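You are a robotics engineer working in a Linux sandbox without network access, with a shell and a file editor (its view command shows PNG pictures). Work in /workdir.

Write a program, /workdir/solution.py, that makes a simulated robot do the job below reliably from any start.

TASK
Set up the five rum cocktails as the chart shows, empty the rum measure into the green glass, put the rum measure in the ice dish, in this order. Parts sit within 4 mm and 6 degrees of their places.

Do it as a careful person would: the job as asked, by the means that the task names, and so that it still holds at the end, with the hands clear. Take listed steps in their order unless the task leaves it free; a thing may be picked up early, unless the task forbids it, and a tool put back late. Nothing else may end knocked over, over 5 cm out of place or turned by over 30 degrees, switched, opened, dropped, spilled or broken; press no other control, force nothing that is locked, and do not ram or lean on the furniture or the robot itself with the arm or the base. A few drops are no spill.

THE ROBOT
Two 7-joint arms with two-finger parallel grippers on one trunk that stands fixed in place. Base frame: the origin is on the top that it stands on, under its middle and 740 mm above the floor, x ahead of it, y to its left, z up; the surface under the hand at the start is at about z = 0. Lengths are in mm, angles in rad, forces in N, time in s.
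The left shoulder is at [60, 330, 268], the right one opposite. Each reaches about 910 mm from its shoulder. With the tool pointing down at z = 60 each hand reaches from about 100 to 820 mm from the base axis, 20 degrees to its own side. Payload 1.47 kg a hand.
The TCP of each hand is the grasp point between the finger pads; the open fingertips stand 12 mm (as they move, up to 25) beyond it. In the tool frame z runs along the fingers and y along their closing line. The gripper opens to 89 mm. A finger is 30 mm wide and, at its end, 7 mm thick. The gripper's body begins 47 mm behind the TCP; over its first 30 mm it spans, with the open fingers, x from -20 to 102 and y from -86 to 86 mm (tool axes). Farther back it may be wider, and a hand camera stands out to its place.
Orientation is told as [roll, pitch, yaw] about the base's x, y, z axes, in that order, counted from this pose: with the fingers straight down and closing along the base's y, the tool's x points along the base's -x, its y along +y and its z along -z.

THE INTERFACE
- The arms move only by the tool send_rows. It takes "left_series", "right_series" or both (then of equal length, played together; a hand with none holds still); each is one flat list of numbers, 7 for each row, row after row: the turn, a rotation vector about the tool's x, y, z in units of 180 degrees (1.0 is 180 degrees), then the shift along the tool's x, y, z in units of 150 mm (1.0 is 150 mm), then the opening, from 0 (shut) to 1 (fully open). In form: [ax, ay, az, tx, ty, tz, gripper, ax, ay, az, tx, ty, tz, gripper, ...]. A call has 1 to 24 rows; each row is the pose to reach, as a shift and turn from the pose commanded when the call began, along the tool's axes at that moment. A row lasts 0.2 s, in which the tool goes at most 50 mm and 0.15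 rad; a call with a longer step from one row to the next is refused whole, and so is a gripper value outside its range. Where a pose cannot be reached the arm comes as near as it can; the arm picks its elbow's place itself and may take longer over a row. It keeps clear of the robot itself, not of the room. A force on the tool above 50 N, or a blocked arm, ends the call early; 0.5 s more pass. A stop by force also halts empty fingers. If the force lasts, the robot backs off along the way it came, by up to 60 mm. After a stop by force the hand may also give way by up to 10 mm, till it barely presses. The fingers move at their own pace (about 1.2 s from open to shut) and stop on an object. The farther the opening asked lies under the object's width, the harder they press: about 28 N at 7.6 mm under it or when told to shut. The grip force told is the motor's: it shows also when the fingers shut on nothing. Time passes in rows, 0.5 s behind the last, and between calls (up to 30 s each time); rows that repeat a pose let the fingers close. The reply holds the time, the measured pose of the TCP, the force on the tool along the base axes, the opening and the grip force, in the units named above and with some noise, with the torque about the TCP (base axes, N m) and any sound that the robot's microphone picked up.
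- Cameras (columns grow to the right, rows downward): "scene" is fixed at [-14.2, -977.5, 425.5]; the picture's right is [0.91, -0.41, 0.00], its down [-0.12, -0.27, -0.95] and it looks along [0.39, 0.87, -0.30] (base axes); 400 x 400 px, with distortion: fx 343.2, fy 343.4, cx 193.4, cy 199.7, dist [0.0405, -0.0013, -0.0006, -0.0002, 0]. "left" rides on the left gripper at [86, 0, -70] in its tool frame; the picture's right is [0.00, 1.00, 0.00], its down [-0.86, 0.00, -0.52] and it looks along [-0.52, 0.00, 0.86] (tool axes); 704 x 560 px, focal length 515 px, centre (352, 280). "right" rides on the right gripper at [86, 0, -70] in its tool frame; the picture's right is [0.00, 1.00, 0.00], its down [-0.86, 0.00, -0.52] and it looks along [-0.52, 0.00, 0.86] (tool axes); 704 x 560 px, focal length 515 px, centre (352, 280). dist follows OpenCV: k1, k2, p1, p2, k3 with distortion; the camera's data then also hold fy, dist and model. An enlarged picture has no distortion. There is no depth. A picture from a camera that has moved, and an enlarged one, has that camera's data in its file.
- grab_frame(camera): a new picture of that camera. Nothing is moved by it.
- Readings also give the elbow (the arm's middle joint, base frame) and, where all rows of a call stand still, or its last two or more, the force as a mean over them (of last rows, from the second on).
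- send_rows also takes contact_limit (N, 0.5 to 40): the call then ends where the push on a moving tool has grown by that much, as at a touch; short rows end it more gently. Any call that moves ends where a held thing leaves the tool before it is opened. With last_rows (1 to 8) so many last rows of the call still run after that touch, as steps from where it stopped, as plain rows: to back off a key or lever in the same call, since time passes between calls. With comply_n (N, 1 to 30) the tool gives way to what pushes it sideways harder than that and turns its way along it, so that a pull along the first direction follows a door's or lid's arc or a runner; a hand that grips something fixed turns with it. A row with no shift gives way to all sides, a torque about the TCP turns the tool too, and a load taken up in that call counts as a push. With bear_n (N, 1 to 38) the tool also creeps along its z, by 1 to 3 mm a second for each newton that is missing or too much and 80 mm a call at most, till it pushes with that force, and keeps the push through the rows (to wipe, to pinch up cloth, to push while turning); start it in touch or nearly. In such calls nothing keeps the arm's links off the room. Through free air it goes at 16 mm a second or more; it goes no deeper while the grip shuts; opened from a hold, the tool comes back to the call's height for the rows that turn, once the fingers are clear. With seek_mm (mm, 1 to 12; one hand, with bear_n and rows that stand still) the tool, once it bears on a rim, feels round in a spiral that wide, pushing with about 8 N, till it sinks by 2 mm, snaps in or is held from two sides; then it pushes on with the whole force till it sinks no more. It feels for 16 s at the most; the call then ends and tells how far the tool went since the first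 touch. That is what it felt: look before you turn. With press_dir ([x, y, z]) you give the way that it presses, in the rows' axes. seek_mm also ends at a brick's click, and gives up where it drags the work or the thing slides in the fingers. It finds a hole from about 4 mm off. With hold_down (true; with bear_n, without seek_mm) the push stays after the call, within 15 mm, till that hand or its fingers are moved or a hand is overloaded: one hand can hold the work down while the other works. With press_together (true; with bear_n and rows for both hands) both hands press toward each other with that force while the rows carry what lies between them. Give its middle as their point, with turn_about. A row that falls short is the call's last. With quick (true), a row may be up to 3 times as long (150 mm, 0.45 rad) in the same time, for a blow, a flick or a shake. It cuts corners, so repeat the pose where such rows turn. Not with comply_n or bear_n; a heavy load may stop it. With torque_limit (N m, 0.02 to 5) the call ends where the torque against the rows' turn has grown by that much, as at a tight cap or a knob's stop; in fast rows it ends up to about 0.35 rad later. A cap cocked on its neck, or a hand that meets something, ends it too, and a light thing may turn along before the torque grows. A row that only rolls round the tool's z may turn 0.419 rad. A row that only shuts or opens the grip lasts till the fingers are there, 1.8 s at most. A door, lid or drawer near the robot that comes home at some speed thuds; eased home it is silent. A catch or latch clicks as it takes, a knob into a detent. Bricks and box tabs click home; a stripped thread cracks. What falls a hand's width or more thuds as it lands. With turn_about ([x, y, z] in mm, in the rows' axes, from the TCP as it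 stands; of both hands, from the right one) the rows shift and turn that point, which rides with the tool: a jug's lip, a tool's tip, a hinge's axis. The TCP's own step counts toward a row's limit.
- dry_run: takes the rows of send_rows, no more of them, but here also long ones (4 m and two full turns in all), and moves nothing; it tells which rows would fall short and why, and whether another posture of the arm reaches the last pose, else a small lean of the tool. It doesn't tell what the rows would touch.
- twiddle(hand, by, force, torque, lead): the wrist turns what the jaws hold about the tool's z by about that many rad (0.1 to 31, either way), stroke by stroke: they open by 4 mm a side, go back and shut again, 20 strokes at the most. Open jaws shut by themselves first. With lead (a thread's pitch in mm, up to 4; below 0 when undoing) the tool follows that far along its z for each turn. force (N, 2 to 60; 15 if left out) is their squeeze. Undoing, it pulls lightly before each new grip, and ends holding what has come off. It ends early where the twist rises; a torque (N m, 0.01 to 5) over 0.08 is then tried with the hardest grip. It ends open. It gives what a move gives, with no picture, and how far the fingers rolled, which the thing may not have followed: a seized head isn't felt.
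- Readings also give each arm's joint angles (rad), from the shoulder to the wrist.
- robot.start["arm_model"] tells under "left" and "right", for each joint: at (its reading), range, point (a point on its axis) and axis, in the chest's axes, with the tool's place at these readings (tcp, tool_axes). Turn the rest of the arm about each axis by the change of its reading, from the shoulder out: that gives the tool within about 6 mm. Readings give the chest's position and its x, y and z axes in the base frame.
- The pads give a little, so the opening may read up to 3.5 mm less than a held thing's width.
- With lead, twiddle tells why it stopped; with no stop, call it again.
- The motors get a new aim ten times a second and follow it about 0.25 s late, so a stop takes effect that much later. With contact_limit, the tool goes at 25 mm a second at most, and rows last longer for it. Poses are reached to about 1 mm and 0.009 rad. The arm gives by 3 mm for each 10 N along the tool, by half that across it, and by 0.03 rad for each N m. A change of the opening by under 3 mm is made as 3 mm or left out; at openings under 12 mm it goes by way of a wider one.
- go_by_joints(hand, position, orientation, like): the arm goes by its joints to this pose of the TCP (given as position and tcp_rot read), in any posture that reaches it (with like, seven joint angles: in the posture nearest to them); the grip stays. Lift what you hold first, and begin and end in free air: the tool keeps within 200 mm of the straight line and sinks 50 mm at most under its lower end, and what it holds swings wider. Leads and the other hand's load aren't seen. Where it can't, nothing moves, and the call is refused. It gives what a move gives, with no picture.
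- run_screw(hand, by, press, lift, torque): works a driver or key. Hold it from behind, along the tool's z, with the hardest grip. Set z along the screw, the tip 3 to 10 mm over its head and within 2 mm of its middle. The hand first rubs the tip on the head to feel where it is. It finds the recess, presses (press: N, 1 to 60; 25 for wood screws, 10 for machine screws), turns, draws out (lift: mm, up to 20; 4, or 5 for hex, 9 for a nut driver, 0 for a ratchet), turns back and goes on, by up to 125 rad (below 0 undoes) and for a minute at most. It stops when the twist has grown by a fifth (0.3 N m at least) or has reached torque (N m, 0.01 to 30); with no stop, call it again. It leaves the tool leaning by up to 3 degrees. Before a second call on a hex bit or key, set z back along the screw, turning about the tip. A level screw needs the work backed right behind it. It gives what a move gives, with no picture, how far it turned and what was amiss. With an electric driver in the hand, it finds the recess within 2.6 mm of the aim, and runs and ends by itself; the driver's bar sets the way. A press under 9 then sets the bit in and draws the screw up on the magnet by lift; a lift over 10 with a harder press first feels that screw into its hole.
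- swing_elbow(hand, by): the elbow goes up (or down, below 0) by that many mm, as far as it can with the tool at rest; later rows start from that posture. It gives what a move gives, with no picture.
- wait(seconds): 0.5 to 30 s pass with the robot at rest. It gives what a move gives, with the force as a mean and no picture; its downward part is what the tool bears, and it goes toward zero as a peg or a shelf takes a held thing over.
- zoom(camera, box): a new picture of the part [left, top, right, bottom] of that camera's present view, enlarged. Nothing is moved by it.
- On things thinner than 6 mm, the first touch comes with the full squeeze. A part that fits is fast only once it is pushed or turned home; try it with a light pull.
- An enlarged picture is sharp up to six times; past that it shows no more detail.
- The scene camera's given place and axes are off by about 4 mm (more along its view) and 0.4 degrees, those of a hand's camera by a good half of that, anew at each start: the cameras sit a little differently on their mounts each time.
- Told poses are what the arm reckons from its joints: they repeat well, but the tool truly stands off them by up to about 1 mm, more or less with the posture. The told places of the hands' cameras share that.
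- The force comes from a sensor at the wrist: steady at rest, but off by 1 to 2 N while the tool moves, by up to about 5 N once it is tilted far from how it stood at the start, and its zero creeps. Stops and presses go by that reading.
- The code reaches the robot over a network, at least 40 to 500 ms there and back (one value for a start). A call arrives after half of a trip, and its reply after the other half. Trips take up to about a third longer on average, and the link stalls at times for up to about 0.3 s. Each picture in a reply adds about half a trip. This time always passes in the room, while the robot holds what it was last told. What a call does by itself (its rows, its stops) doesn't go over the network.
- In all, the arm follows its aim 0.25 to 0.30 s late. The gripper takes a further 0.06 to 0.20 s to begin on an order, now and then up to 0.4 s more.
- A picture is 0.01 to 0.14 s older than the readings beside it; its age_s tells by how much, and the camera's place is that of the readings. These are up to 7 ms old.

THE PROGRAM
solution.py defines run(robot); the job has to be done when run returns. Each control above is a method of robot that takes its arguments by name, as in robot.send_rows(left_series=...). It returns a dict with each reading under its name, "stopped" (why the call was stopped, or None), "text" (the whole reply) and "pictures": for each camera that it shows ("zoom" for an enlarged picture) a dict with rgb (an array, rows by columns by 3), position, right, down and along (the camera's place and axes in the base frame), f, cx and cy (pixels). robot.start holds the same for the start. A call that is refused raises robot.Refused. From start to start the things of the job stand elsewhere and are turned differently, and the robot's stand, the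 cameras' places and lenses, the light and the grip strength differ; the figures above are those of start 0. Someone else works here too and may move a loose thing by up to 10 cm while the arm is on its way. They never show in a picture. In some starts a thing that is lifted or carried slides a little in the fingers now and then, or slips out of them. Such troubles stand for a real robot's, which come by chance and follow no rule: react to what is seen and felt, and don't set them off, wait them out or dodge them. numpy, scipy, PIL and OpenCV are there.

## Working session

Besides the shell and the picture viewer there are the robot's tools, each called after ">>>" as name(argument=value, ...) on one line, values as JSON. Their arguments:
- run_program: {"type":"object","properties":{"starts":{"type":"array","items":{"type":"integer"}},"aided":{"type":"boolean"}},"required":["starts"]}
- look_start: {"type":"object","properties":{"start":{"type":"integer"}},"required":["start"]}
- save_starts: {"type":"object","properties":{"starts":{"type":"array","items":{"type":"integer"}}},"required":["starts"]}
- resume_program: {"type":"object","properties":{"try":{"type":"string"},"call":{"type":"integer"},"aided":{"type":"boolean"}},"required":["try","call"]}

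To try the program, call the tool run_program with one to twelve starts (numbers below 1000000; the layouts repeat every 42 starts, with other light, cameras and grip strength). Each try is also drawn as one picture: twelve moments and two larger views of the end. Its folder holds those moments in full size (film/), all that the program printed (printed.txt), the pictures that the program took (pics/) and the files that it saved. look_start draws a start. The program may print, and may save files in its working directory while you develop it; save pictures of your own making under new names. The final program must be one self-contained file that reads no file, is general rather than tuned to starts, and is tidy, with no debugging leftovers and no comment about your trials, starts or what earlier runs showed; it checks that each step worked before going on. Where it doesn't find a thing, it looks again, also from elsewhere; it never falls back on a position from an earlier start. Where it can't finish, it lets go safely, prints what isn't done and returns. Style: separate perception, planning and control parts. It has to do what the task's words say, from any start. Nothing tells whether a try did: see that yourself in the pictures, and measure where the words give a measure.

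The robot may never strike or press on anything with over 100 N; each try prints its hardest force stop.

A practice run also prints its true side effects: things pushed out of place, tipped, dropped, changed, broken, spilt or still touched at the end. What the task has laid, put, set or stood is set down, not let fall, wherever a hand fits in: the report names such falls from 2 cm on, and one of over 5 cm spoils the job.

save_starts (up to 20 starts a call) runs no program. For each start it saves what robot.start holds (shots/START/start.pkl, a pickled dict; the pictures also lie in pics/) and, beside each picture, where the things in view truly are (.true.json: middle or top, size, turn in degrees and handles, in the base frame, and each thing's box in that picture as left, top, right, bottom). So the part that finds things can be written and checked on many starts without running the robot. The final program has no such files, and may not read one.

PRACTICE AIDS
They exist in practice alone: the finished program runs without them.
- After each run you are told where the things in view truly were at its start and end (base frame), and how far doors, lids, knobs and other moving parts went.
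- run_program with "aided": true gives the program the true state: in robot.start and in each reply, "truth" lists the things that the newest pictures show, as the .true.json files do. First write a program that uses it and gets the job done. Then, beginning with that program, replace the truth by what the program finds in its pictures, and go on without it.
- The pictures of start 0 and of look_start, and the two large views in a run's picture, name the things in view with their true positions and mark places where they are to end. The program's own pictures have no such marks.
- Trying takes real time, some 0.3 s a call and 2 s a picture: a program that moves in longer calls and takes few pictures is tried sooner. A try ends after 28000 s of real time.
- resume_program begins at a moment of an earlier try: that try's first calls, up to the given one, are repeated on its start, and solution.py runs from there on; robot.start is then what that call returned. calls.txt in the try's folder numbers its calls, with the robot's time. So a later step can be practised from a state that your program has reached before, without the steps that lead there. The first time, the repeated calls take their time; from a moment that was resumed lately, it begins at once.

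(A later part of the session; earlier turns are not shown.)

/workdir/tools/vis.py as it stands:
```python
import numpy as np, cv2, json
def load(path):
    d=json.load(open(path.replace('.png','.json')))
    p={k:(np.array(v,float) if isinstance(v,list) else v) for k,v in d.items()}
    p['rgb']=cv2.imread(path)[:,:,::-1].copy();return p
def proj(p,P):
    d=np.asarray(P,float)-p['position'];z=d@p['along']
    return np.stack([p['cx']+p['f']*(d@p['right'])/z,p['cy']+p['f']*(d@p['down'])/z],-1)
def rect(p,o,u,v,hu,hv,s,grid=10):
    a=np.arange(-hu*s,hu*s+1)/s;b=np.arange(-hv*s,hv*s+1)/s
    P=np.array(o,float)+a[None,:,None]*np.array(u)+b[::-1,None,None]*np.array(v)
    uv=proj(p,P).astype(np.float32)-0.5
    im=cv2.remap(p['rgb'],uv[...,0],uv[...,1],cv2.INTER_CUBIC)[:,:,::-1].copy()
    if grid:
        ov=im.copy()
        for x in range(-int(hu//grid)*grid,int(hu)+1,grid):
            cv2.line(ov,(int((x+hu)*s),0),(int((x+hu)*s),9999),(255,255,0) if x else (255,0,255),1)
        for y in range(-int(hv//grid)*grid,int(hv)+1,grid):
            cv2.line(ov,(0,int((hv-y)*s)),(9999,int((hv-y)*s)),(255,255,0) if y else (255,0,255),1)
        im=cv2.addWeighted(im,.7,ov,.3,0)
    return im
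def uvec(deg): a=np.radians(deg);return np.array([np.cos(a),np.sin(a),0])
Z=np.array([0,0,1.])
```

```bash
cd /workdir
mkdir -p src; cat > src/1_facts.py <<'E'
"""Five rum cocktails: glasses onto the tasting board, ice, fruit, then the rum.

The file has five parts: facts and geometry, perception, planning, control, and the job.
Lengths are in mm, angles in rad and forces in N; places are in the robot's base frame.
"""
from dataclasses import dataclass, field, replace

import cv2
import numpy as np
from scipy import ndimage, optimize
from scipy.spatial.transform import Rotation

# ======================================================================================
# Facts and geometry
# ======================================================================================

# The chart, in the order of the names on the board: glass, fruit, and the turn of the ice
# block against the board as the top view draws it (None: no ice).
CHART = (
    ("green", "lime", np.radians(0)),
    ("blue", "lime", np.radians(25)),
    ("orange", "orange", np.radians(50)),
    ("yellow", "pineapple", None),
    ("red", "lemon", None),
)
COLOURS = tuple(row[0] for row in CHART)
FRUIT_BEARING = np.radians(30)  # where on the rim the top view draws the fruit

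BOARD_HALF, BOARD_TOP = (240.0, 56.0), 22.0
WELL_PITCH, WELL_OFFSET, WELL_RADIUS, WELL_FLOOR = 92.0, 12.0, 26.8, 13.0
LABEL_OFFSET, LABEL_HALF = -40.0, (42.0, 9.6)
GLASS_HEIGHT, GLASS_RADIUS, RIM_RADIUS = 82.0, 29.0, 27.9
FOOT_RADIUS, GLASS_FLOOR = 25.5, 14.5
ICE_SIDE = 31.0
DISH_HALF, DISH_TOP, DISH_FLOOR = 67.5, 14.0, 4.0
MEASURE_HEIGHT, MEASURE_RADIUS, MEASURE_FOOT_RADIUS = 56.0, 21.5, 17.0
RACK_HALF, RACK_TOP, RACK_FLOOR, RACK_PITCH = (34.0, 88.0), 17.0, 5.0, 34.0
FRUIT_THICKNESS, SLIT_WIDTH = 7.0, 4.4
FRUIT_SIZES = {  # width, height and depth of the slit
    "lime": (44.0, 43.0, 24.5),
    "lemon": (50.0, 49.0, 27.5),
    "orange": (56.0, 55.0, 30.5),
    "pineapple": (50.0, 44.0, 22.5),
}

FULL_OPENING = 88.9
CAMERA_PLACE = np.array([85.7, 0.2, -70.6])  # in the tool's axes
CAMERA_SLANT = 0.544  # between the camera's view and the fingers
TOOL_DOWN = np.diag([-1.0, 1.0, -1.0])
UP = np.array([0.0, 0.0, 1.0])


class Trouble(Exception):
    """A step did not work out."""


def wrap(angle, period=2 * np.pi):
    return (angle + period / 2) % period - period / 2


def bearing(angle):
    """The level unit vector (or vectors) at this angle."""
    return np.stack([np.cos(angle), np.sin(angle), np.zeros_like(angle, float)], -1)


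def level_distance(a, b):
    return float(np.hypot(a[0] - b[0], a[1] - b[1]))


def at_height(point, z):
    return np.array([point[0], point[1], z], float)


def tip_reach(opening):
    """How far the fingertips stand beyond the TCP; they swing on parallel links."""
    return float(np.sqrt(55.0**2 - (opening / 2 - 7.0) ** 2) - 29.0)


@dataclass(frozen=True)
class Pose:
    """A pose of the TCP with the closing line level.

    The camera looks toward `heading`; a positive `tilt` raises the camera over the fingers.
    """

    place: np.ndarray
    heading: float
    tilt: float = 0.0

    @property
    def axes(self):
        return Rotation.from_euler("yz", [self.tilt, self.heading]).as_matrix() @ TOOL_DOWN

    def shifted(self, by):
        return replace(self, place=self.place + by)

    def raised_to(self, z):
        return replace(self, place=at_height(self.place, z))

    @staticmethod
    def bringing(tool_point, target, heading, tilt=0.0):
        """The pose that brings a point given in the tool's axes to the target."""
        axes = Pose(np.zeros(3), heading, tilt).axes
        return Pose(np.asarray(target, float) - axes @ tool_point, heading, tilt)


@dataclass
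class Thing:
    """Something that stands upright: the middle of its underside, and its turn."""

    kind: str
    foot: np.ndarray
    yaw: float = 0.0
    score: float = 0.0

    def point(self, x, y, z=0.0):
        return self.foot + x * bearing(self.yaw) + y * bearing(self.yaw + np.pi / 2) + z * UP


@dataclass
class World:
    """What is known about the things on the counter."""

    board: Thing = None
    dish: Thing = None
    rack: Thing = None
    measure: Thing = None
    glasses: dict = field(default_factory=dict)  # by colour
    ice: list = field(default_factory=list)  # not yet in a glass
    fruit: list = field(default_factory=list)  # not yet on a rim
    garnishes: dict = field(default_factory=dict)  # fruit on a rim, by the glass's colour

    def well(self, colour):
        along = (COLOURS.index(colour) - 2) * WELL_PITCH
        return self.board.point(along, WELL_OFFSET, WELL_FLOOR)
E
cat > src/3_planning.py <<'E'


# ======================================================================================
# Planning
# ======================================================================================

CARRY_HEIGHT = 190.0  # of the TCP; what hangs from the hand then clears every garnish
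CHART_FOOT, CHART_LEAN, CHART_HEIGHT = 500.0, np.radians(20), 265.0
HEADINGS = np.radians(np.arange(0, 360, 15))


class Arm:
    """The kinematics of one arm, for judging poses before the robot is asked about them."""

    def __init__(self, model, chest):
        self.rest = np.array(model["at"])
        self.low, self.high = np.array(model["range"]).T
        self.points = np.array(model["point"]) + chest
        self.axes = np.array(model["axis"])
        self.tcp = np.array(model["tcp"]) + chest
        self.tool = np.array(model["tool_axes"]).T
        self.shoulder = self.points[0]
        self.swing_sense, self.roll_sense = np.sign(self.axes[[0, 6], 2])

    def azimuth(self, place):
        return np.arctan2(place[..., 1] - self.shoulder[1], place[..., 0] - self.shoulder[0])

    def twist(self, pose):
        """The heading against the arm's own direction: 0 in the middle of the wrist's range."""
        return wrap(pose.heading - self.azimuth(pose.place) - np.pi)

    def forward(self, joints):
        """Joint points, joint axes, TCP and tool axes for many postures at once."""
        turn, shift = np.tile(np.eye(3), (len(joints), 1, 1)), np.zeros((len(joints), 3))
        points, axes = [], []
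        for point, axis, angles in zip(self.points, self.axes, (joints - self.rest).T):
            points.append(turn @ point + shift)
            axes.append(turn @ axis)
            turn = turn @ Rotation.from_rotvec(angles[:, None] * axis).as_matrix()
            shift = points[-1] - turn @ point
        return np.stack(points, 1), np.stack(axes, 1), turn @ self.tcp + shift, turn @ self.tool

    def postures(self, poses):
        """Elbow-up postures for the poses, and how much room (rad) each leaves to the limits."""
        places, tools = np.array([p.place for p in poses]), np.array([p.axes for p in poses])
        joints = np.tile([0.0, -0.2, 0.0, 1.9, 0.0, 1.4, 0.0], (len(poses), 1))
        joints[:, 0] = self.swing_sense * self.azimuth(places)
        joints[:, 6] = [self.roll_sense * self.twist(p) for p in poses]
        for step in range(40):
            points, axes, tcp, tool = self.forward(joints)
            turn = Rotation.from_matrix(tools @ tool.transpose(0, 2, 1)).as_rotvec()
            error = np.hstack([(places - tcp) / 300, turn])[..., None]
            jacobian = np.concatenate([np.cross(axes, tcp[:, None] - points) / 300, axes], 2)
            inverse = jacobian @ np.linalg.inv(
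                jacobian.transpose(0, 2, 1) @ jacobian + 1e-3 * np.eye(6))
            pull = (joints * [0, 0, -0.4, 0, -0.1, 0, 0])[..., None] * (step < 30)
            change = (inverse @ (error - jacobian.transpose(0, 2, 1) @ pull) + pull)[..., 0]
            joints += change / np.maximum(1, np.abs(change).max(1, keepdims=True) / 0.3)
        room = np.minimum(joints - self.low, self.high - joints).min(1)
        return joints, np.where(np.abs(error).max((1, 2)) < 0.01, room, -1.0)

    def link_spheres(self, joints):
        """Spheres (x, y, z, radius) along the forearm and the wrist."""
        points = self.forward(joints)[0]
        elbow, wrist, flange = points[:, 3], points[:, 5], points[:, 6]
        middles = [wrist + (elbow - wrist) * share for share in (0, 0.2, 0.4, 0.7)]
        middles = np.stack(middles + [(wrist + flange) / 2], 1)
        return np.concatenate([middles, np.full(middles.shape[:2] + (1,), 55.0)], 2)


def hand_spheres(opening):
    """Spheres (x, y, z, radius) in the tool's axes that fill the hand at this opening."""
    tip, half = tip_reach(opening), opening / 2
    spheres = [(90, 0, -81, 19), (58, 0, -106, 9), (0, 0, -180, 42), (0, 0, -225, 48)]
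    for side in (-1, 1):
        spheres += [(x, side * (half + 3.5), tip - 3.5, 3.5) for x in (-12, 0, 12)]
        spheres += [(x, side * (half + 6.5), tip - back, 6.5)
                    for x in (-9, 9) for back in (16, 27, 38)]
        spheres += [(0, side * (half + 12), tip - 48, 11), (0, side * (half + 26), tip - 60, 9),
                    (0, side * (half * 0.8 + 43), tip - 76, 10)]
        spheres += [(0, side * 27, -70, 27), (0, side * 20, -102, 33), (0, side * 14, -132, 37)]
    return np.array(spheres, float)


class Room:
    """What must not be touched: upright blocks with rounded corners, and the charts."""

    def __init__(self, world, without=()):
        things = [world.board, world.dish, world.rack, world.measure, *world.glasses.values(),
                  *world.ice, *world.fruit, *world.garnishes.values()]
        things = [thing for thing in things if thing is not None]
        blocks = [(*thing.foot[:2], thing.yaw, *self.outline(thing)) for thing in things
                  if not any(thing is other for other in without)]
        for y in (-330, 330):  # the columns of the arms and their flanges
            blocks += [(60, y, 0, 0, 0, 52, 330), (60, y, 0, 0, 0, 65, 20)]
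        blocks += [(0, 0, 0, 0, 0, 48, 110), (-20, 0, 0, 0, 0, 30, 800)]  # the middle post
        self.blocks = np.array(blocks, float)
        # The charts lean back from behind everything that stands on the counter.
        self.chart_foot = max([CHART_FOOT] + [thing.foot[0] + 35 for thing in things])

    @staticmethod
    def outline(thing):
        """Half length, half width, corner radius and height of a thing's top."""
        if thing.kind in FRUIT_SIZES:
            width, height, _ = FRUIT_SIZES[thing.kind]
            shape = width / 2, FRUIT_THICKNESS / 2, 0, height
        else:
            shape = {"board": (*BOARD_HALF, 0, BOARD_TOP), "rack": (*RACK_HALF, 0, RACK_TOP),
                     "dish": (DISH_HALF, DISH_HALF, 0, DISH_TOP),
                     "ice": (ICE_SIDE / 2, ICE_SIDE / 2, 0, ICE_SIDE),
                     "measure": (0, 0, MEASURE_RADIUS, MEASURE_HEIGHT),
                     }.get(thing.kind, (0, 0, GLASS_RADIUS, GLASS_HEIGHT))
        return *shape[:3], thing.foot[2] + shape[3]

    def gap(self, spheres):
        """The least distance to the room for each set of spheres (sets, spheres, 4)."""
        x, y, yaw, half_x, half_y, corner, top = self.blocks.T
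        dx, dy, z = spheres[..., :1] - x, spheres[..., 1:2] - y, spheres[..., 2:3]
        out_x = np.abs(dx * np.cos(yaw) + dy * np.sin(yaw)) - half_x
        out_y = np.abs(dy * np.cos(yaw) - dx * np.sin(yaw)) - half_y
        aside = np.hypot(np.maximum(out_x, 0), np.maximum(out_y, 0)) - corner
        blocks = np.where((aside > 0) & (z > top), np.hypot(aside, z - top),
                          np.maximum(aside, z - top)).min(-1)
        x, z = spheres[..., 0], spheres[..., 2]
        chart = (self.chart_foot - x) * np.cos(CHART_LEAN) + z * np.sin(CHART_LEAN)
        chart = np.maximum(chart, z - CHART_HEIGHT)
        return (np.minimum(np.minimum(blocks, chart), z + 10) - spheres[..., 3]).min(-1)

    def hand_gap(self, poses, opening):
        spheres = hand_spheres(opening)
        middles = np.array([spheres[:, :3] @ pose.axes.T + pose.place for pose in poses])
        radii = np.broadcast_to(spheres[:, 3:], middles.shape[:2] + (1,))
        return self.gap(np.concatenate([middles, radii], 2))


@dataclass
class Option:
    """One way to do a step: the poses that it passes, and how good it is."""

    poses: list
    merit: float = 0.0


def rank(arm, room, candidates, opening, least_gap=2.0):
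    """The candidates (lists of poses of one length) that are in reach and clear, best first."""
    poses = [pose for candidate in candidates for pose in candidate]
    joints, slack = arm.postures(poses)
    gap = np.minimum(room.hand_gap(poses, opening), room.gap(arm.link_spheres(joints)))
    shape = len(candidates), -1
    gap, slack = gap.reshape(shape).min(1), slack.reshape(shape).min(1)
    twist = np.abs([arm.twist(pose) for pose in poses]).reshape(shape).max(1)
    bend = np.abs(joints[:, [2, 4]]).sum(1).reshape(shape).max(1)
    merit = np.minimum(gap, 25) / 25 + np.minimum(slack, 0.6) / 0.6 - 0.05 * twist - 0.1 * bend
    good = (gap >= least_gap) & (slack > 0.08) & (twist < 2.95)
    return sorted((Option(candidates[k], merit[k]) for k in np.flatnonzero(good)),
                  key=lambda option: -option.merit)


def from_above(pose, height=CARRY_HEIGHT):
    """The way straight down to a pose."""
    top = max(height, pose.place[2])
    return [pose.raised_to(z) for z in (top, pose.place[2] + min(35, top - pose.place[2]))] + [pose]


def sweep(arm, start, goal, start_twist=None, count=12):
    """Poses between two poses that keep the wrist in its range and the hand off its own column."""
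    start_twist = arm.twist(start) if start_twist is None else start_twist
    ends = np.array([start.place, goal.place])
    keep_off = min(290.0, np.hypot(*(ends - arm.shoulder)[:, :2].T).min())
    poses = []
    for share in np.arange(1, count + 1) / count:
        place = start.place + share * (goal.place - start.place)
        short = keep_off - level_distance(place, arm.shoulder)
        place = place + max(short, 0) * bearing(arm.azimuth(place))
        twist = start_twist + share * (arm.twist(goal) - start_twist)
        poses.append(Pose(place, arm.azimuth(place) + np.pi + twist,
                          start.tilt + share * (goal.tilt - start.tilt)))
    return poses


def routes(arm, room, start, start_twist, goal, opening):
    """Ways through free air from one pose to another, the safest of the short ones first."""
    height = max(start.place[2], goal.place[2])
    ways = [sweep(arm, start, goal, start_twist)]
    for share in (0.5, 0.0, 1.0):
        y = start.place[1] + share * (goal.place[1] - start.place[1])
        for rise in (0, 130):
            place = np.array([350.0, y, height + rise])
            first = Pose(place, arm.azimuth(place) + np.pi + np.clip(start_twist, -3, 3), start.tilt)
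            second = Pose(place, arm.azimuth(place) + np.pi + arm.twist(goal), goal.tilt)
            ways.append(sweep(arm, start, first, start_twist, 6) + sweep(arm, first, second, count=8)
                        + sweep(arm, second, goal, count=6))
    enough = min(15.0, room.hand_gap([start, goal], opening).min() - 1)
    gaps = [min(room.hand_gap(way, opening).min(), enough) for way in ways]
    order = sorted(range(len(ways)), key=lambda k: -gaps[k])
    return [ways[k] for k in order if gaps[k] >= min(enough, 0)]


def pouring(tool_lip, grip_tilt, rim_middle, heading):
    """Poses that tip the held measure over a glass, its lip coming down as it tips.

    A hand that holds the measure with the camera on top pours toward where the camera is.
    """
    sense = np.sign(grip_tilt)
    onward = -sense * bearing(heading)
    poses = []
    for degrees, inside, above in ((0, 8, 66), (15, 10, 48), (30, 12, 30), (45, 13, 20),
                                   (60, 14, 16), (75, 15, 14), (90, 17, 14), (108, 20, 14)):
        lip = rim_middle + (inside - RIM_RADIUS) * onward + above * UP
        poses.append(Pose.bringing(tool_lip, lip, heading, grip_tilt - sense * np.radians(degrees)))
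    return poses
E
python3 - <<'E'
import numpy as np
for w in [0,7,14,27,31,53,57,76,88.9]: print(w, np.sqrt(55.0**2 - (w / 2 - 7.0) ** 2) - 29.0)
E
python3 - <<'E'
import sys;sys.path.insert(0,'/workdir/tools')
from vis import *
import glob
# fingertip height from side pictures: lowest dark pixel
F=sorted(glob.glob('/workdir/runs/008_start0/pics/*right.png'))[5:]
for f,w in zip(F,[88.8,52.8,26.8,0]):
    im=rect(load(f),[330,135,285],[1,0,0],Z,70,30,10,grid=0).astype(float).mean(2)
    dark=im<60
    print(w,[ (round(np.flatnonzero(dark[:520,a:b].any(1)).max()/10-30+15,1)) for a,b in[(0,720),(720,1400)]])
E
```

```text
0 25.55272678794342
7 25.888523390595964
14 26.0
27 25.614558498627453
31 25.33921236087251
53 22.427132916389574
57 21.623611092058617
76 16.43126676640219
88.9 11.280237089669662
88.8 [np.float64(9.4), np.float64(10.1)]
52.8 [np.float64(33.9), np.float64(36.9)]
26.8 [np.float64(22.6), np.float64(35.1)]
0 [np.float64(36.9), np.float64(36.9)]
```

```bash
cd /workdir; python3 - <<'E'
s=open('src/1_facts.py').read()
s=s.replace("(opening / 2 - 7.0) ** 2) - 29.0","(opening / 2 - 9.0) ** 2) - 30.0")
open('src/1_facts.py','w').write(s)
E
cat > src/4_control.py <<'E'


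# ======================================================================================
# Control
# ======================================================================================

ROWS_PER_CALL = 24


class Lost(Trouble):
    """The held thing has left the fingers."""


class Hand:
    """One arm with its gripper and camera. It tracks the pose that it last commanded."""

    def __init__(self, robot, side):
        self.robot, self.side = robot, side
        self.reading = robot.start
        self.arm = Arm(robot.start["arm_model"][side], np.array(robot.start["chest position"]))
        self.outward = np.sign(self.arm.shoulder[1])
        self.aim_place, self.aim_axes = self.place, self.axes
        self.opening = FULL_OPENING
        self.mount = Mount()
        self.parked = False

    # ---- readings

    def read(self, name):
        return np.array(self.reading[f"{self.side}_{name}"], float)

    @property
    def place(self):
        return self.read("position")

    @property
    def axes(self):
        return Rotation.from_euler("xyz", self.read("tcp_rot")).as_matrix() @ TOOL_DOWN

    @property
    def pose(self):
        """The commanded pose."""
        along, closing = self.aim_axes[:, 2], self.aim_axes[:, 1]
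        heading = np.arctan2(-closing[0], closing[1])
        return Pose(self.aim_place, heading, np.arctan2(-along @ bearing(heading), -along[2]))

    @property
    def twist(self):
        """Arm.twist of the present pose, on the side of the range where the wrist really is."""
        roll = self.arm.roll_sense * self.read("joint angles")[6]
        return roll + wrap(self.arm.twist(self.pose) - roll)

    def in_tool(self, point):
        return self.axes.T @ (point - self.place)

    def rest(self, seconds=0.5):
        self.reading = self.robot.wait(seconds=seconds)

    def look(self):
        picture = self.robot.grab_frame(camera=self.side)["pictures"][self.side]
        return View(picture, self.mount, float(self.read("width")))

    # ---- moves

    def series(self, poses):
        rows = [[*Rotation.from_matrix(self.aim_axes.T @ pose.axes).as_rotvec() / np.pi,
                 *self.aim_axes.T @ (pose.place - self.aim_place) / 150,
                 self.opening / FULL_OPENING] for pose in poses]
        return {f"{self.side}_series": [float(value) for row in rows for value in row]}

    def can_follow(self, poses):
        stride = -(-len(poses) // ROWS_PER_CALL)
        try:
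            reply = self.robot.dry_run(**self.series(poses[::-stride][::-1]))
        except self.robot.Refused:
            return False
        return "fall short" not in reply["text"]

    def send(self, poses, **options):
        """Send one call. Returns whether it was ended by the touch that was asked for."""
        start, goal = self.aim_place, poses[-1]
        self.parked = False
        self.reading = self.robot.send_rows(**self.series(poses), **options)
        why = self.reading["stopped"]
        if not why and np.linalg.norm(self.place - goal.place) < 10:
            self.aim_place, self.aim_axes = goal.place, goal.axes
            return False
        if why and "as much as was asked" in why:
            line = (goal.place - start) / max(np.linalg.norm(goal.place - start), 1e-6)
            self.aim_place = start + line * (line @ (self.place - start))
            return True
        self.aim_place, self.aim_axes = self.place, self.axes
        raise Trouble(why or f"the {self.side} arm fell short")

    def follow(self, poses, step=40.0, turn=0.13, **options):
        """Pass through the poses, easing in and out, by at most `step` mm and `turn` rad a row."""
        poses = [self.pose] + list(poses)
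        path = np.array([[*pose.place, pose.heading, pose.tilt] for pose in poses])
        path[:, 3] = np.unwrap(path[:, 3])
        legs = np.diff(path, axis=0)
        effort = np.maximum(np.linalg.norm(legs[:, :3], axis=1) / step,
                            np.linalg.norm(legs[:, 3:], axis=1) / turn)
        clock = np.concatenate([[0], np.cumsum(effort + 1e-9)])
        calls = int(clock[-1] // (ROWS_PER_CALL - 3)) + 1
        span = clock[-1] / calls
        pace = np.array([0.4, *np.ones(int(np.ceil(max(span - 0.8, 0)))), 0.4])
        for call in range(calls):
            moments = span * (call + np.cumsum(pace) / pace.sum())
            rows = np.stack([np.interp(moments, clock, column) for column in path.T], 1)
            if self.send([Pose(row[:3], row[3], row[4]) for row in rows], **options):
                return True
        return False

    def shift(self, by, **options):
        return self.follow([self.pose.shifted(by)], **options)

    def rise(self, height=CARRY_HEIGHT, **options):
        if self.aim_place[2] < height - 1:
            self.follow([self.pose.raised_to(height)], **options)

    def lower(self, by, limit, step=3.0):
        """Go down until the push grows by `limit`. Returns whether something was touched."""
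        return self.shift(-by * UP, step=step, contact_limit=limit)

    def settle(self, tool_point, target, within=0.25):
        """Correct the arm's small following error until a point of the tool is at the target."""
        for _ in range(4):
            error = target - self.place - self.axes @ tool_point
            if np.hypot(*error[:2]) < within and abs(error[2]) < 3 * within:
                break
            self.send([self.pose.shifted(error)] * 2)

    def set_opening(self, opening):
        self.opening = opening
        self.send([self.pose])

    def holds(self, width, tolerance=4.0):
        return self.read("finger_force") > 1.0 and abs(self.read("width") - width) < tolerance
E
cat > src/5_job.py <<'E'


# ======================================================================================
# The job
# ======================================================================================

TCP = np.zeros(3)
GLASS_GRIP_HEIGHT, GLASS_OPENING = 62.0, 76.0
ICE_GRIP_DEPTH, ICE_OPENING = 8.0, 46.0
FRUIT_GRIP_DEPTH, FRUIT_OPENING = 16.0, 18.0
MEASURE_GRIP_HEIGHT, MEASURE_OPENING = 40.0, 66.0
ATTEMPTS = 1


class Bartender:
    def __init__(self, robot):
        self.hands = [Hand(robot, "left"), Hand(robot, "right")]
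        self.world = World()

    # ---- getting about

    def travel(self, hand, options, room=None, **speed):
        """Go to the first pose of the best option that the robot agrees to, and return it."""
        for other in self.hands:
            if other is not hand:
                self.park(other)
        return self.go(hand, options, room, **speed)

    def go(self, hand, options, room=None, **speed):
        room = room or Room(self.world)
        hand.rise(**speed)
        for option in options[:10]:
            goal = option.poses[0]
            for way in routes(hand.arm, room, hand.pose, hand.twist, goal, hand.opening)[:2]:
                if hand.can_follow(way + option.poses[1:]):
                    hand.follow(way, **speed)
                    return option.poses
        raise Trouble(f"the {hand.side} hand finds no way there")

    def park(self, hand):
        if not hand.parked:
            spots = [Pose(np.array([x, hand.outward * 640, 340.0]), hand.outward * 2.4)
                     for x in (190.0, 290.0)]
            self.go(hand, [Option([spot]) for spot in spots])
            hand.parked = True

    def choose(self, *variants):
        """The hand and variant that suit best. A variant maps a hand to options for each stage."""
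        rated = []
        for penalty, variant in variants:
            for hand in self.hands:
                stages = variant(hand)
                if all(stages):
                    merit = min(stage[0].merit for stage in stages) - penalty
                    reach = max(level_distance(stage[0].poses[-1].place, hand.arm.shoulder) for stage in stages)
                    rated.append((merit - reach / 1000, hand, stages))
            if rated and max(r[0] for r in rated) > 0.6:
                break
        if not rated:
            raise Trouble("neither hand reaches")
        return max(rated, key=lambda entry: entry[0])[1:]

    # ---- looking

    def survey(self):
        views = []
        for hand in self.hands:
            self.park(hand)
        for hand in self.hands:
            for y in (630, 380, 130):
                pose = Pose.bringing(CAMERA_PLACE, [310, hand.outward * y, 520], hand.outward * np.pi / 2, CAMERA_SLANT)
                self.travel(hand, [Option([pose])])
                views.append(hand.look())
        find_all(views, self.world)

    # ---- glasses

    def place_glass(self, colour):
        world = self.world
        glass = world.glasses[colour]

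        def ways(hand, foot, tilt):
            poses = [Pose(foot + GLASS_GRIP_HEIGHT * UP, heading, tilt) for heading in HEADINGS]
            return rank(hand.arm, Room(world, [glass]), [from_above(p) for p in poses], GLASS_OPENING)

        hand, (picks, puts) = self.choose(*[
            (abs(tilt), lambda hand, tilt=tilt: [ways(hand, foot, tilt) for foot in (glass.foot, world.well(colour))])
            for tilt in (0, 0.3, -0.3, 0.6)])
        hand.set_opening(GLASS_OPENING)
        grip = self.travel(hand, picks)[-1]
        hand.follow([grip.raised_to(130)])
        locate(hand.look(), glass)
        hand.follow([replace(grip, place=at_height(glass.foot, 110))])
        if hand.lower(110 - GLASS_GRIP_HEIGHT, 5, 5):
            raise Trouble("the fingers met something on the way to the glass")
        hand.settle(TCP, glass.foot + GLASS_GRIP_HEIGHT * UP, 0.5)
        hand.set_opening(50)
        if not hand.holds(57):
            raise Trouble("the glass is not in the fingers")
        foot = hand.in_tool(glass.foot) * [1, 0, 1]
        hand.rise()
        hand.look()
        put = self.travel(hand, puts, Room(world, [glass]))[-1]
        hand.follow([put.raised_to(130)])
        locate(hand.look(), world.board)
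        well = world.well(colour)
        hand.follow([Pose.bringing(foot, well + 13 * UP, put.heading, put.tilt)])
        hand.settle(foot, well + 13 * UP)
        hand.look()
        hand.lower(18, 3)
        print(colour, "foot at", hand.place + hand.axes @ foot - well)
        hand.set_opening(70)
        hand.rise(160)
        glass.foot = well
        locate(hand.look(), glass)
        hand.rise()

    # ---- ice

    def add_ice(self, colour, turn):
        world = self.world
        glass = world.glasses[colour]
        grip_point = np.array([0, 0, tip_reach(ICE_SIDE) - ICE_GRIP_DEPTH + ICE_SIDE])
        quarters = np.arange(4) * np.pi / 2

        def picks(hand, block):
            poses = [Pose.bringing(grip_point, block.foot, block.yaw + q) for q in quarters]
            return rank(hand.arm, Room(world, [block]), [from_above(p) for p in poses], ICE_OPENING)

        def puts(hand):
            place = glass.foot + (GLASS_HEIGHT + tip_reach(ICE_SIDE) + 1) * UP
            poses = [Pose(place, world.board.yaw + turn + q) for q in quarters]
            return rank(hand.arm, Room(world, [glass]), [from_above(p) for p in poses], ICE_OPENING)

        hand, (takes, drops) = self.choose(*[(0, lambda hand, b=b: [picks(hand, b), puts(hand)]) for b in world.ice])
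        block = min(world.ice, key=lambda b: level_distance(b.foot, takes[0].poses[-1].place))
        hand.set_opening(ICE_OPENING)
        grip = self.travel(hand, takes)[-1]
        hand.look()
        hand.follow([grip.raised_to(100)])
        locate(hand.look(), block)
        grip = Pose.bringing(grip_point, block.foot, block.yaw + quarters[np.argmin(np.abs(wrap(block.yaw + quarters - grip.heading)))])
        hand.follow([grip.shifted(18 * UP)])
        if hand.lower(18, 3):
            raise Trouble("the fingers met something on the way to the ice")
        hand.settle(grip_point, block.foot, 0.4)
        hand.set_opening(26)
        if not hand.holds(ICE_SIDE):
            raise Trouble("the ice is not in the fingers")
        foot = hand.in_tool(block.foot) * [1, 0, 1]
        world.ice = [b for b in world.ice if b is not block]
        hand.rise()
        hand.look()
        put = self.travel(hand, drops)[-1]
        hand.follow([put.shifted(40 * UP)])
        locate(hand.look(), glass)
        above = glass.foot + (GLASS_HEIGHT + 5) * UP
        hand.settle(foot, above)
        hand.lower(5 + ICE_SIDE - ICE_GRIP_DEPTH + 1, 2, 2)
        hand.shift(1.0 * UP)
        hand.set_opening(37)
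        hand.rise(160)
        hand.look()
        hand.rise()

    # ---- fruit

    def garnish(self, colour, kind):
        world = self.world
        glass = world.glasses[colour]
        _, height, slit = FRUIT_SIZES[kind]
        grip_point = np.array([0, 0, tip_reach(FRUIT_THICKNESS) - FRUIT_GRIP_DEPTH + height])
        outward = world.board.yaw + FRUIT_BEARING

        def seat():
            return glass.foot + RIM_RADIUS * bearing(outward) + (GLASS_HEIGHT - slit) * UP

        def ways(hand, foot, yaw, without):
            poses = [Pose.bringing(grip_point, foot, yaw + half) for half in (0, np.pi)]
            return rank(hand.arm, Room(world, without), [from_above(p) for p in poses], FRUIT_OPENING)

        hand, (takes, puts) = self.choose(*[
            (0, lambda hand, f=f: [ways(hand, f.foot, f.yaw, [f]), ways(hand, seat(), outward, [glass])])
            for f in world.fruit if f.kind == kind])
        fruit = min(world.fruit, key=lambda f: level_distance(f.foot, takes[0].poses[-1].place))
        hand.set_opening(FRUIT_OPENING)
        grip = self.travel(hand, takes)[-1]
        hand.follow([grip.raised_to(130).shifted(45 * bearing(grip.heading + np.pi / 2))])
        hand.look()
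        hand.follow([grip.raised_to(130).shifted(-45 * bearing(grip.heading + np.pi / 2))])
        hand.look()
        hand.follow([grip.raised_to(110)])
        locate(hand.look(), fruit)
        grip = Pose.bringing(grip_point, fruit.foot, grip.heading + wrap(fruit.yaw - grip.heading, np.pi))
        hand.follow([grip.shifted(22 * UP)])
        if hand.lower(22, 2):
            raise Trouble("the fingers met something on the way to the fruit")
        hand.settle(grip_point, fruit.foot)
        for opening in (6.3, 6.1, 5.9):
            hand.set_opening(opening)
            if hand.holds(FRUIT_THICKNESS):
                break
            hand.set_opening(14)
        else:
            raise Trouble("the fruit is not in the fingers")
        foot = hand.in_tool(fruit.foot) * [1, 0, 1]
        world.fruit = [f for f in world.fruit if f is not fruit]
        hand.shift(18 * UP, step=6)
        hand.rise()
        hand.look()
        put = self.travel(hand, puts)[-1]
        hand.follow([put.shifted((slit + 25) * UP)])
        locate(hand.look(), glass)
        hand.follow([put.shifted((slit + 3) * UP)])
        hand.settle(foot, seat() + (slit + 3) * UP)
        hand.look()
        touched = hand.lower(slit + 4, 1.2, 1.5)
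        print(colour, kind, touched, "foot at", hand.place + hand.axes @ foot - seat(), hand.read("contact_force"))
        hand.look()
        hand.set_opening(FRUIT_OPENING)
        world.garnishes[colour] = Thing(kind, seat(), outward)
        hand.shift(30 * UP, step=10)
        hand.rise()
        hand.look()

    # ---- rum

    def add_rum(self):
        world = self.world
        measure, glass = world.measure, world.glasses["green"]
        room = Room(world, [measure])

        def ways(hand, foot, tilt):
            poses = [Pose(foot + MEASURE_GRIP_HEIGHT * UP, heading, tilt) for heading in HEADINGS]
            return rank(hand.arm, room, [from_above(p) for p in poses], MEASURE_OPENING)

        def pours(hand, tilt, offset=TCP):
            upright = Pose(TCP, 0.0, tilt).axes
            lip = upright.T @ [-np.sign(tilt) * MEASURE_RADIUS, 0, MEASURE_HEIGHT - MEASURE_GRIP_HEIGHT] + offset
            rim = glass.foot + GLASS_HEIGHT * UP
            candidates = [pouring(lip, tilt, rim, heading) for heading in HEADINGS]
            return rank(hand.arm, room, [[c[0].raised_to(CARRY_HEIGHT)] + c for c in candidates], 42, 5)

        dish_floor = world.dish.foot + DISH_FLOOR * UP
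        hand, (picks, tips, puts) = self.choose(*[
            (0, lambda hand, tilt=tilt: [ways(hand, measure.foot, tilt), pours(hand, tilt), ways(hand, dish_floor, tilt)])
            for tilt in (0.95, 0.75, -0.5)])
        hand.set_opening(MEASURE_OPENING)
        grip = self.travel(hand, picks)[-1]
        hand.follow([grip.raised_to(110)])
        locate(hand.look(), measure)
        hand.follow([replace(grip, place=at_height(measure.foot, 95))])
        if hand.lower(95 - MEASURE_GRIP_HEIGHT, 5, 5):
            raise Trouble("the fingers met something on the way to the measure")
        hand.settle(TCP, measure.foot + MEASURE_GRIP_HEIGHT * UP, 0.5)
        hand.set_opening(36)
        if not hand.holds(42):
            raise Trouble("the measure is not in the fingers")
        foot = hand.in_tool(measure.foot) * [1, 0, 1]
        gently = dict(step=18.0, turn=0.09)
        hand.rise(**gently)
        hand.look()
        poses = self.travel(hand, tips, room, **gently)
        hand.follow(poses[1:2], **gently)
        hand.look()
        hand.rest(2)
        print("before", hand.read("contact_force"))
        hand.follow(poses[2:], step=6, turn=0.04)
        hand.rest(3)
        hand.look()
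        hand.follow(poses[-2:0:-1], step=15, turn=0.1)
        hand.rest(2)
        print("after", hand.read("contact_force"))
        hand.look()
        put = self.travel(hand, puts, room)[-1]
        hand.follow([put.raised_to(110)])
        locate(hand.look(), world.dish)
        target = world.dish.foot + (DISH_FLOOR + 6) * UP
        hand.follow([Pose.bringing(foot, target, put.heading, put.tilt)])
        hand.settle(foot, target, 0.5)
        hand.lower(12, 2, 2)
        hand.set_opening(MEASURE_OPENING)
        measure.foot = world.dish.foot + DISH_FLOOR * UP
        hand.rise()
        hand.look()

    def serve(self):
        self.survey()
        steps = [(self.place_glass, colour) for colour in COLOURS]
        steps += [(self.add_ice, colour, turn) for colour, _, turn in CHART if turn is not None]
        steps += [(self.garnish, colour, kind) for colour, kind, _ in CHART]
        steps += [(self.add_rum,)]
        for step, *arguments in steps:
            print("==", step.__name__, *arguments)
            step(*arguments)
        for hand in self.hands:
            self.park(hand)


def run(robot):
    Bartender(robot).serve()
E
cat > src/2_stub.py <<'E'


class Mount: pass
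class View:
    def __init__(s,picture,mount,width): s.truth=picture.get('truth')
def _thing(t):
    n=t['name']
    if n=='dish': return Thing('dish',np.array([*t['top'][:2],0.]),np.radians(t['yaw']))
    k={'tasting':'board','garnish':'rack','rum':'measure'}.get(n.split()[0],n.split()[0])
    if n=='ice dish': k='x'
    return Thing(k,np.array([*t['centre'][:2],t['foot_top_z'][0]]),np.radians(t['yaw']))
def find_all(views,world):
    T={}
    for v in views:
        for t in v.truth: T[t['name'],tuple(t.get('centre',t.get('top')))]=_thing(t)
    T=list(T.values())
    world.glasses={t.kind:t for t in T if t.kind in COLOURS and not any(t.kind=='orange' and t.foot[2]>2 for _ in [0])}
    world.fruit=[t for t in T if t.kind in FRUIT_SIZES and t.foot[2]>2]
    world.ice=[t for t in T if t.kind=='ice']
    for k in['board','dish','measure']: setattr(world,k,[t for t in T if t.kind==k][0])
    world.rack=Thing('rack',at_height(np.mean([f.foot for f in world.fruit],0),0),world.fruit[0].yaw)
def locate(view,thing):
    c=[_thing(t) for t in view.truth]
    c=[t for t in c if t.kind==thing.kind]
    if c:
        t=min(c,key=lambda t:np.linalg.norm(t.foot-thing.foot))
        d=level_distance(t.foot,thing.foot)
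        if d>3: print('MOVED',thing.kind,round(d))
        if thing.kind!='board' or d>3: thing.foot,thing.yaw=t.foot,t.yaw
E
cat > src/9_dev.py <<'E'


# ---- development logging
import pickle as _pickle, time as _time, traceback as _tb
_run = run
class _Log:
    def __init__(s, robot):
        s._r=robot; s.start=robot.start; s.Refused=robot.Refused; s.log=[]; s.n=0; s.t0=_time.time(); s.spent={}
    def __getattr__(s,name):
        def call(**kw):
            t=_time.time()
            r=getattr(s._r,name)(**kw); s.n+=1
            s.spent[name]=s.spent.get(name,0)+_time.time()-t
            e={k:v for k,v in r.items() if k not in('pictures','text')}
            e['call']=name; e['kw']=kw; e['n']=s.n
            e['stack']=[(f.name,f.lineno) for f in _tb.extract_stack() if 'solution' in f.filename][2:-1]
            if name=='dry_run': e['text']=r['text']
            e['pics']={c:{k:v for k,v in p.items() if k!='rgb'} for c,p in r.get('pictures',{}).items()}
            for p in r.get('pictures',{}).values(): p['truth']=r.get('truth')
            s.log.append(e)
            if r.get('stopped') and 'as much as was asked' not in r['stopped']: print('STOP',s.n,r['stopped'])
            if name=='dry_run' and 'short' in r['text']: print('DRY',s.n,r['text'][:170])
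            return r
        return call
def run(robot):
    import builtins,sys
    np.set_printoptions(precision=2,suppress=True)
    L=_Log(robot); out=[]; pr=builtins.print
    builtins.print=lambda *a,**k: out.append(f'[{L.n}] '+' '.join(str(x) for x in a))
    try: _run(L)
    except Exception: out.append(_tb.format_exc()[-700:])
    finally:
        builtins.print=pr
        out.append(f'real {_time.time()-L.t0:.0f}s '+str({k:round(v) for k,v in L.spent.items()}))
        open('log.txt','w').write('\n'.join(out)+'\n')
        print('\n'.join(o[:200] for o in out[-3:]))
        _pickle.dump({'start':{k:v for k,v in robot.start.items() if k!='pictures'},'log':L.log},open('log.pkl','wb'))
E
cat > tools/build.py <<'E'
import sys
mode=sys.argv[1]
parts={'stub':['1_facts','2_stub','3_planning','4_control','5_job','9_dev'],
       'dev':['1_facts','2_perception','3_planning','4_control','5_job','9_dev'],
       'final':['1_facts','2_perception','3_planning','4_control','5_job']}[mode]
out=sys.argv[2] if len(sys.argv)>2 else '/workdir/solution.py'
open(out,'w').write(''.join(open(f'/workdir/src/{p}.py').read() for p in parts))
E
python3 tools/build.py stub; python3 - <<'E'
import sys,pickle,time;sys.path.insert(0,'/workdir')
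from solution import *
d=pickle.load(open('/workdir/shots/0/start.pkl','rb'))
for side in['left','right']:
    a=Arm(d['arm_model'][side],np.array(d['chest position']))
    print(a.forward(a.rest[None])[2:])
    t=time.time()
    P=[Pose(np.array([60+r,a.shoulder[1],z]),np.pi,0) for z in(60,190) for r in(120,160,200,300,500,650,690,710)]
    q,s=a.postures(P);print(np.round(np.c_[q,s],2),time.time()-t)
    break
E
```

```text
(array([[387.9,  52.5, 333.2]]), array([[[-1.e+00,  4.e-04,  0.e+00],
        [ 4.e-04,  1.e+00,  1.e-04],
        [ 0.e+00,  1.e-04, -1.e+00]]]))
[[ 0.   -2.01 -0.    3.47  0.    1.68  0.   -0.31]
 [ 0.   -1.1  -0.    3.31  0.    0.94  0.   -0.15]
 [ 0.   -0.71 -0.    3.17  0.    0.68  0.   -0.01]
 [ 0.   -0.22 -0.    2.84  0.    0.52  0.    0.32]
 [-0.    0.35 -0.    2.12 -0.    0.68  0.    1.04]
 [ 0.    0.8  -0.    1.36 -0.    0.98  0.    1.26]
 [ 0.    0.98 -0.    1.05 -0.    1.11  0.    1.08]
 [ 0.    1.11 -0.    0.81 -0.    1.22  0.    0.87]
 [ 0.   -1.53 -0.    3.02  0.    1.65  0.    0.14]
 [ 0.   -1.28 -0.    2.97  0.    1.45  0.    0.18]
 [ 0.   -1.04 -0.    2.9   0.    1.28  0.    0.25]
 [ 0.   -0.56 -0.    2.66  0.    1.04  0.    0.5 ]
 [-0.    0.14 -0.    1.99 -0.    1.02  0.    1.17]
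 [ 0.    0.67 -0.    1.2  -0.    1.27  0.    1.25]
 [ 0.    0.91 -0.    0.79 -0.    1.44  0.    0.84]
 [ 0.    1.19 -0.    0.29 -0.    1.66  0.   -1.  ]] 0.0157015323638916
```

>>> run_program(starts=[0], aided=true)

```text
start 0: the program ran to its end; ended at 96 s after 64 calls; force stops 0; side effects: none; picture: runs/012_start0/film.png
truly, at the start (base frame, mm): tasting board middle [219.0, -27.0, 11.0], turned 75.0 degrees; green glass middle [454.0, -157.0, 41.0], turned 34.0 degrees; ice block middle [280.0, 376.0, 20.0], turned -34.0 degrees; lime wheel middle [288.0, -374.0, 27.0], turned -101.0 degrees; blue glass middle [505.0, 218.0, 41.0], turned -179.0 degrees; ice block middle [334.0, 351.0, 20.0], turned -27.0 degrees; lime wheel middle [221.0, -361.0, 27.0], turned -101.0 degrees; orange glass middle [448.0, -40.0, 41.0], turned -144.0 degrees; ice block middle [305.0, 431.0, 20.0], turned -20.0 degrees; orange wheel middle [355.0, -388.0, 33.0], turned -101.0 degrees; yellow glass middle [421.0, -493.0, 41.0], turned -10.0 degrees; pineapple wedge middle [255.0, -368.0, 27.0], turned -101.0 degrees; red glass middle [388.0, 103.0, 41.0], turned -96.0 degrees; lemon wheel middle [321.0, -381.0, 30.0], turned -101.0 degrees; rum measure middle [416.0, 219.0, 28.0], turned -91.0 degrees; dish top [320.0, 391.0, 4.0], turned -25.0 degrees
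truly, at the end (base frame, mm): tasting board middle [219.0, -27.0, 11.0], turned 75.0 degrees; green glass middle [159.0, -203.0, 54.0], turned 49.0 degrees; lime wheel middle [288.0, -374.0, 27.0], turned -101.0 degrees; blue glass middle [505.0, 218.0, 41.0], turned -179.0 degrees; ice block middle [334.0, 351.0, 20.0], turned -27.0 degrees; lime wheel middle [221.0, -361.0, 27.0], turned -101.0 degrees; orange glass middle [448.0, -40.0, 41.0], turned -144.0 degrees; orange wheel middle [355.0, -388.0, 33.0], turned -101.0 degrees; yellow glass middle [421.0, -493.0, 41.0], turned -10.0 degrees; pineapple wedge middle [255.0, -368.0, 27.0], turned -101.0 degrees; red glass middle [388.0, 103.0, 41.0], turned -96.0 degrees; lemon wheel middle [321.0, -381.0, 30.0], turned -101.0 degrees; rum measure middle [416.0, 219.0, 28.0], turned -91.0 degrees; garnish rack middle [288.0, -374.0, 9.0], turned -101.0 degrees
[60] green foot at [-0.13 -1.17  0.3 ]
ot).serve()
    ~~~~~~~~~~~~~~~~~~~~~~^^
  File "solution.py", line 808, in serve
    step(*arguments)
    ~~~~^^^^^^^^^^^^
  File "solution.py", line 629, in place_glass
    hand.rise()
    ~~~~~~~~~
real 80s {'dry_run': 11, 'send_rows': 57, 'grab_frame': 12}
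```

```bash
cd /workdir; D=$(ls -d runs/* | tail -1); ls $D; cat $D/log.txt
```

```text
calls.txt
film
film.png
log.pkl
log.txt
pics
printed.txt
solution.py
[24] == place_glass green
[42] DRY 42 left hand would fall short: row 12 (row 12: the arm would meet the other arm; short by 15.0 mm and 0.035 rad; another posture of the arm reaches the last pose)
[43] DRY 43 left hand would fall short: row 20 (row 20: the arm would meet the other arm; short by 16.0 mm and 0.035 rad; another posture of the arm reaches the last pose)
[44] DRY 44 left hand would fall short: row 12 (row 12: the arm would meet the other arm; short by 8.0 mm and 0.017 rad; another posture of the arm reaches the last pose)
[45] DRY 45 left hand would fall short: row 20 (row 20: the arm would meet the other arm; short by 8.0 mm and 0.017 rad; another posture of the arm reaches the last pose)
[46] DRY 46 left hand would fall short: row 12 (row 12: the arm would meet the other arm; short by 15.0 mm and 0.017 rad; another posture of the arm reaches the last pose)
[47] DRY 47 left hand would fall short: row 20 (row 20: the arm would meet the other arm; short by 15.0 mm and 0.035 rad; another posture of the arm reaches the last pose)
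[48] DRY 48 left hand would fall short: row 12 (row 12: the arm would meet the other arm; short by 5.0 mm and 0.0 rad; another posture of the arm reaches the last pose)
[49] DRY 49 left hand would fall short: row 20 (row 20: the arm would meet the other arm; short by 4.0 mm and 0.0 rad; another posture of the arm reaches the last pose)
[60] green foot at [-0.13 -1.17  0.3 ]
ot).serve()
    ~~~~~~~~~~~~~~~~~~~~~~^^
  File "solution.py", line 808, in serve
    step(*arguments)
    ~~~~^^^^^^^^^^^^
  File "solution.py", line 629, in place_glass
    hand.rise()
    ~~~~~~~~~^^
  File "solution.py", line 494, in rise
    self.follow([self.pose.raised_to(height)], **options)
    ~~~~~~~~~~~^^^^^^^^^^^^^^^^^^^^^^^^^^^^^^^^^^^^^^^^^^
  File "solution.py", line 485, in follow
    if self.send([Pose(row[:3], row[3], row[4]) for row in rows], **options):
       ~~~~~~~~~^^^^^^^^^^^^^^^^^^^^^^^^^^^^^^^^^^^^^^^^^^^^^^^^^^^^^^^^^^^^
  File "solution.py", line 468, in send
    raise Trouble(why or f"the {self.side} arm fell short")
<run_path>.Trouble: the left arm fell short

real 80s {'dry_run': 11, 'send_rows': 57, 'grab_frame': 12}
```

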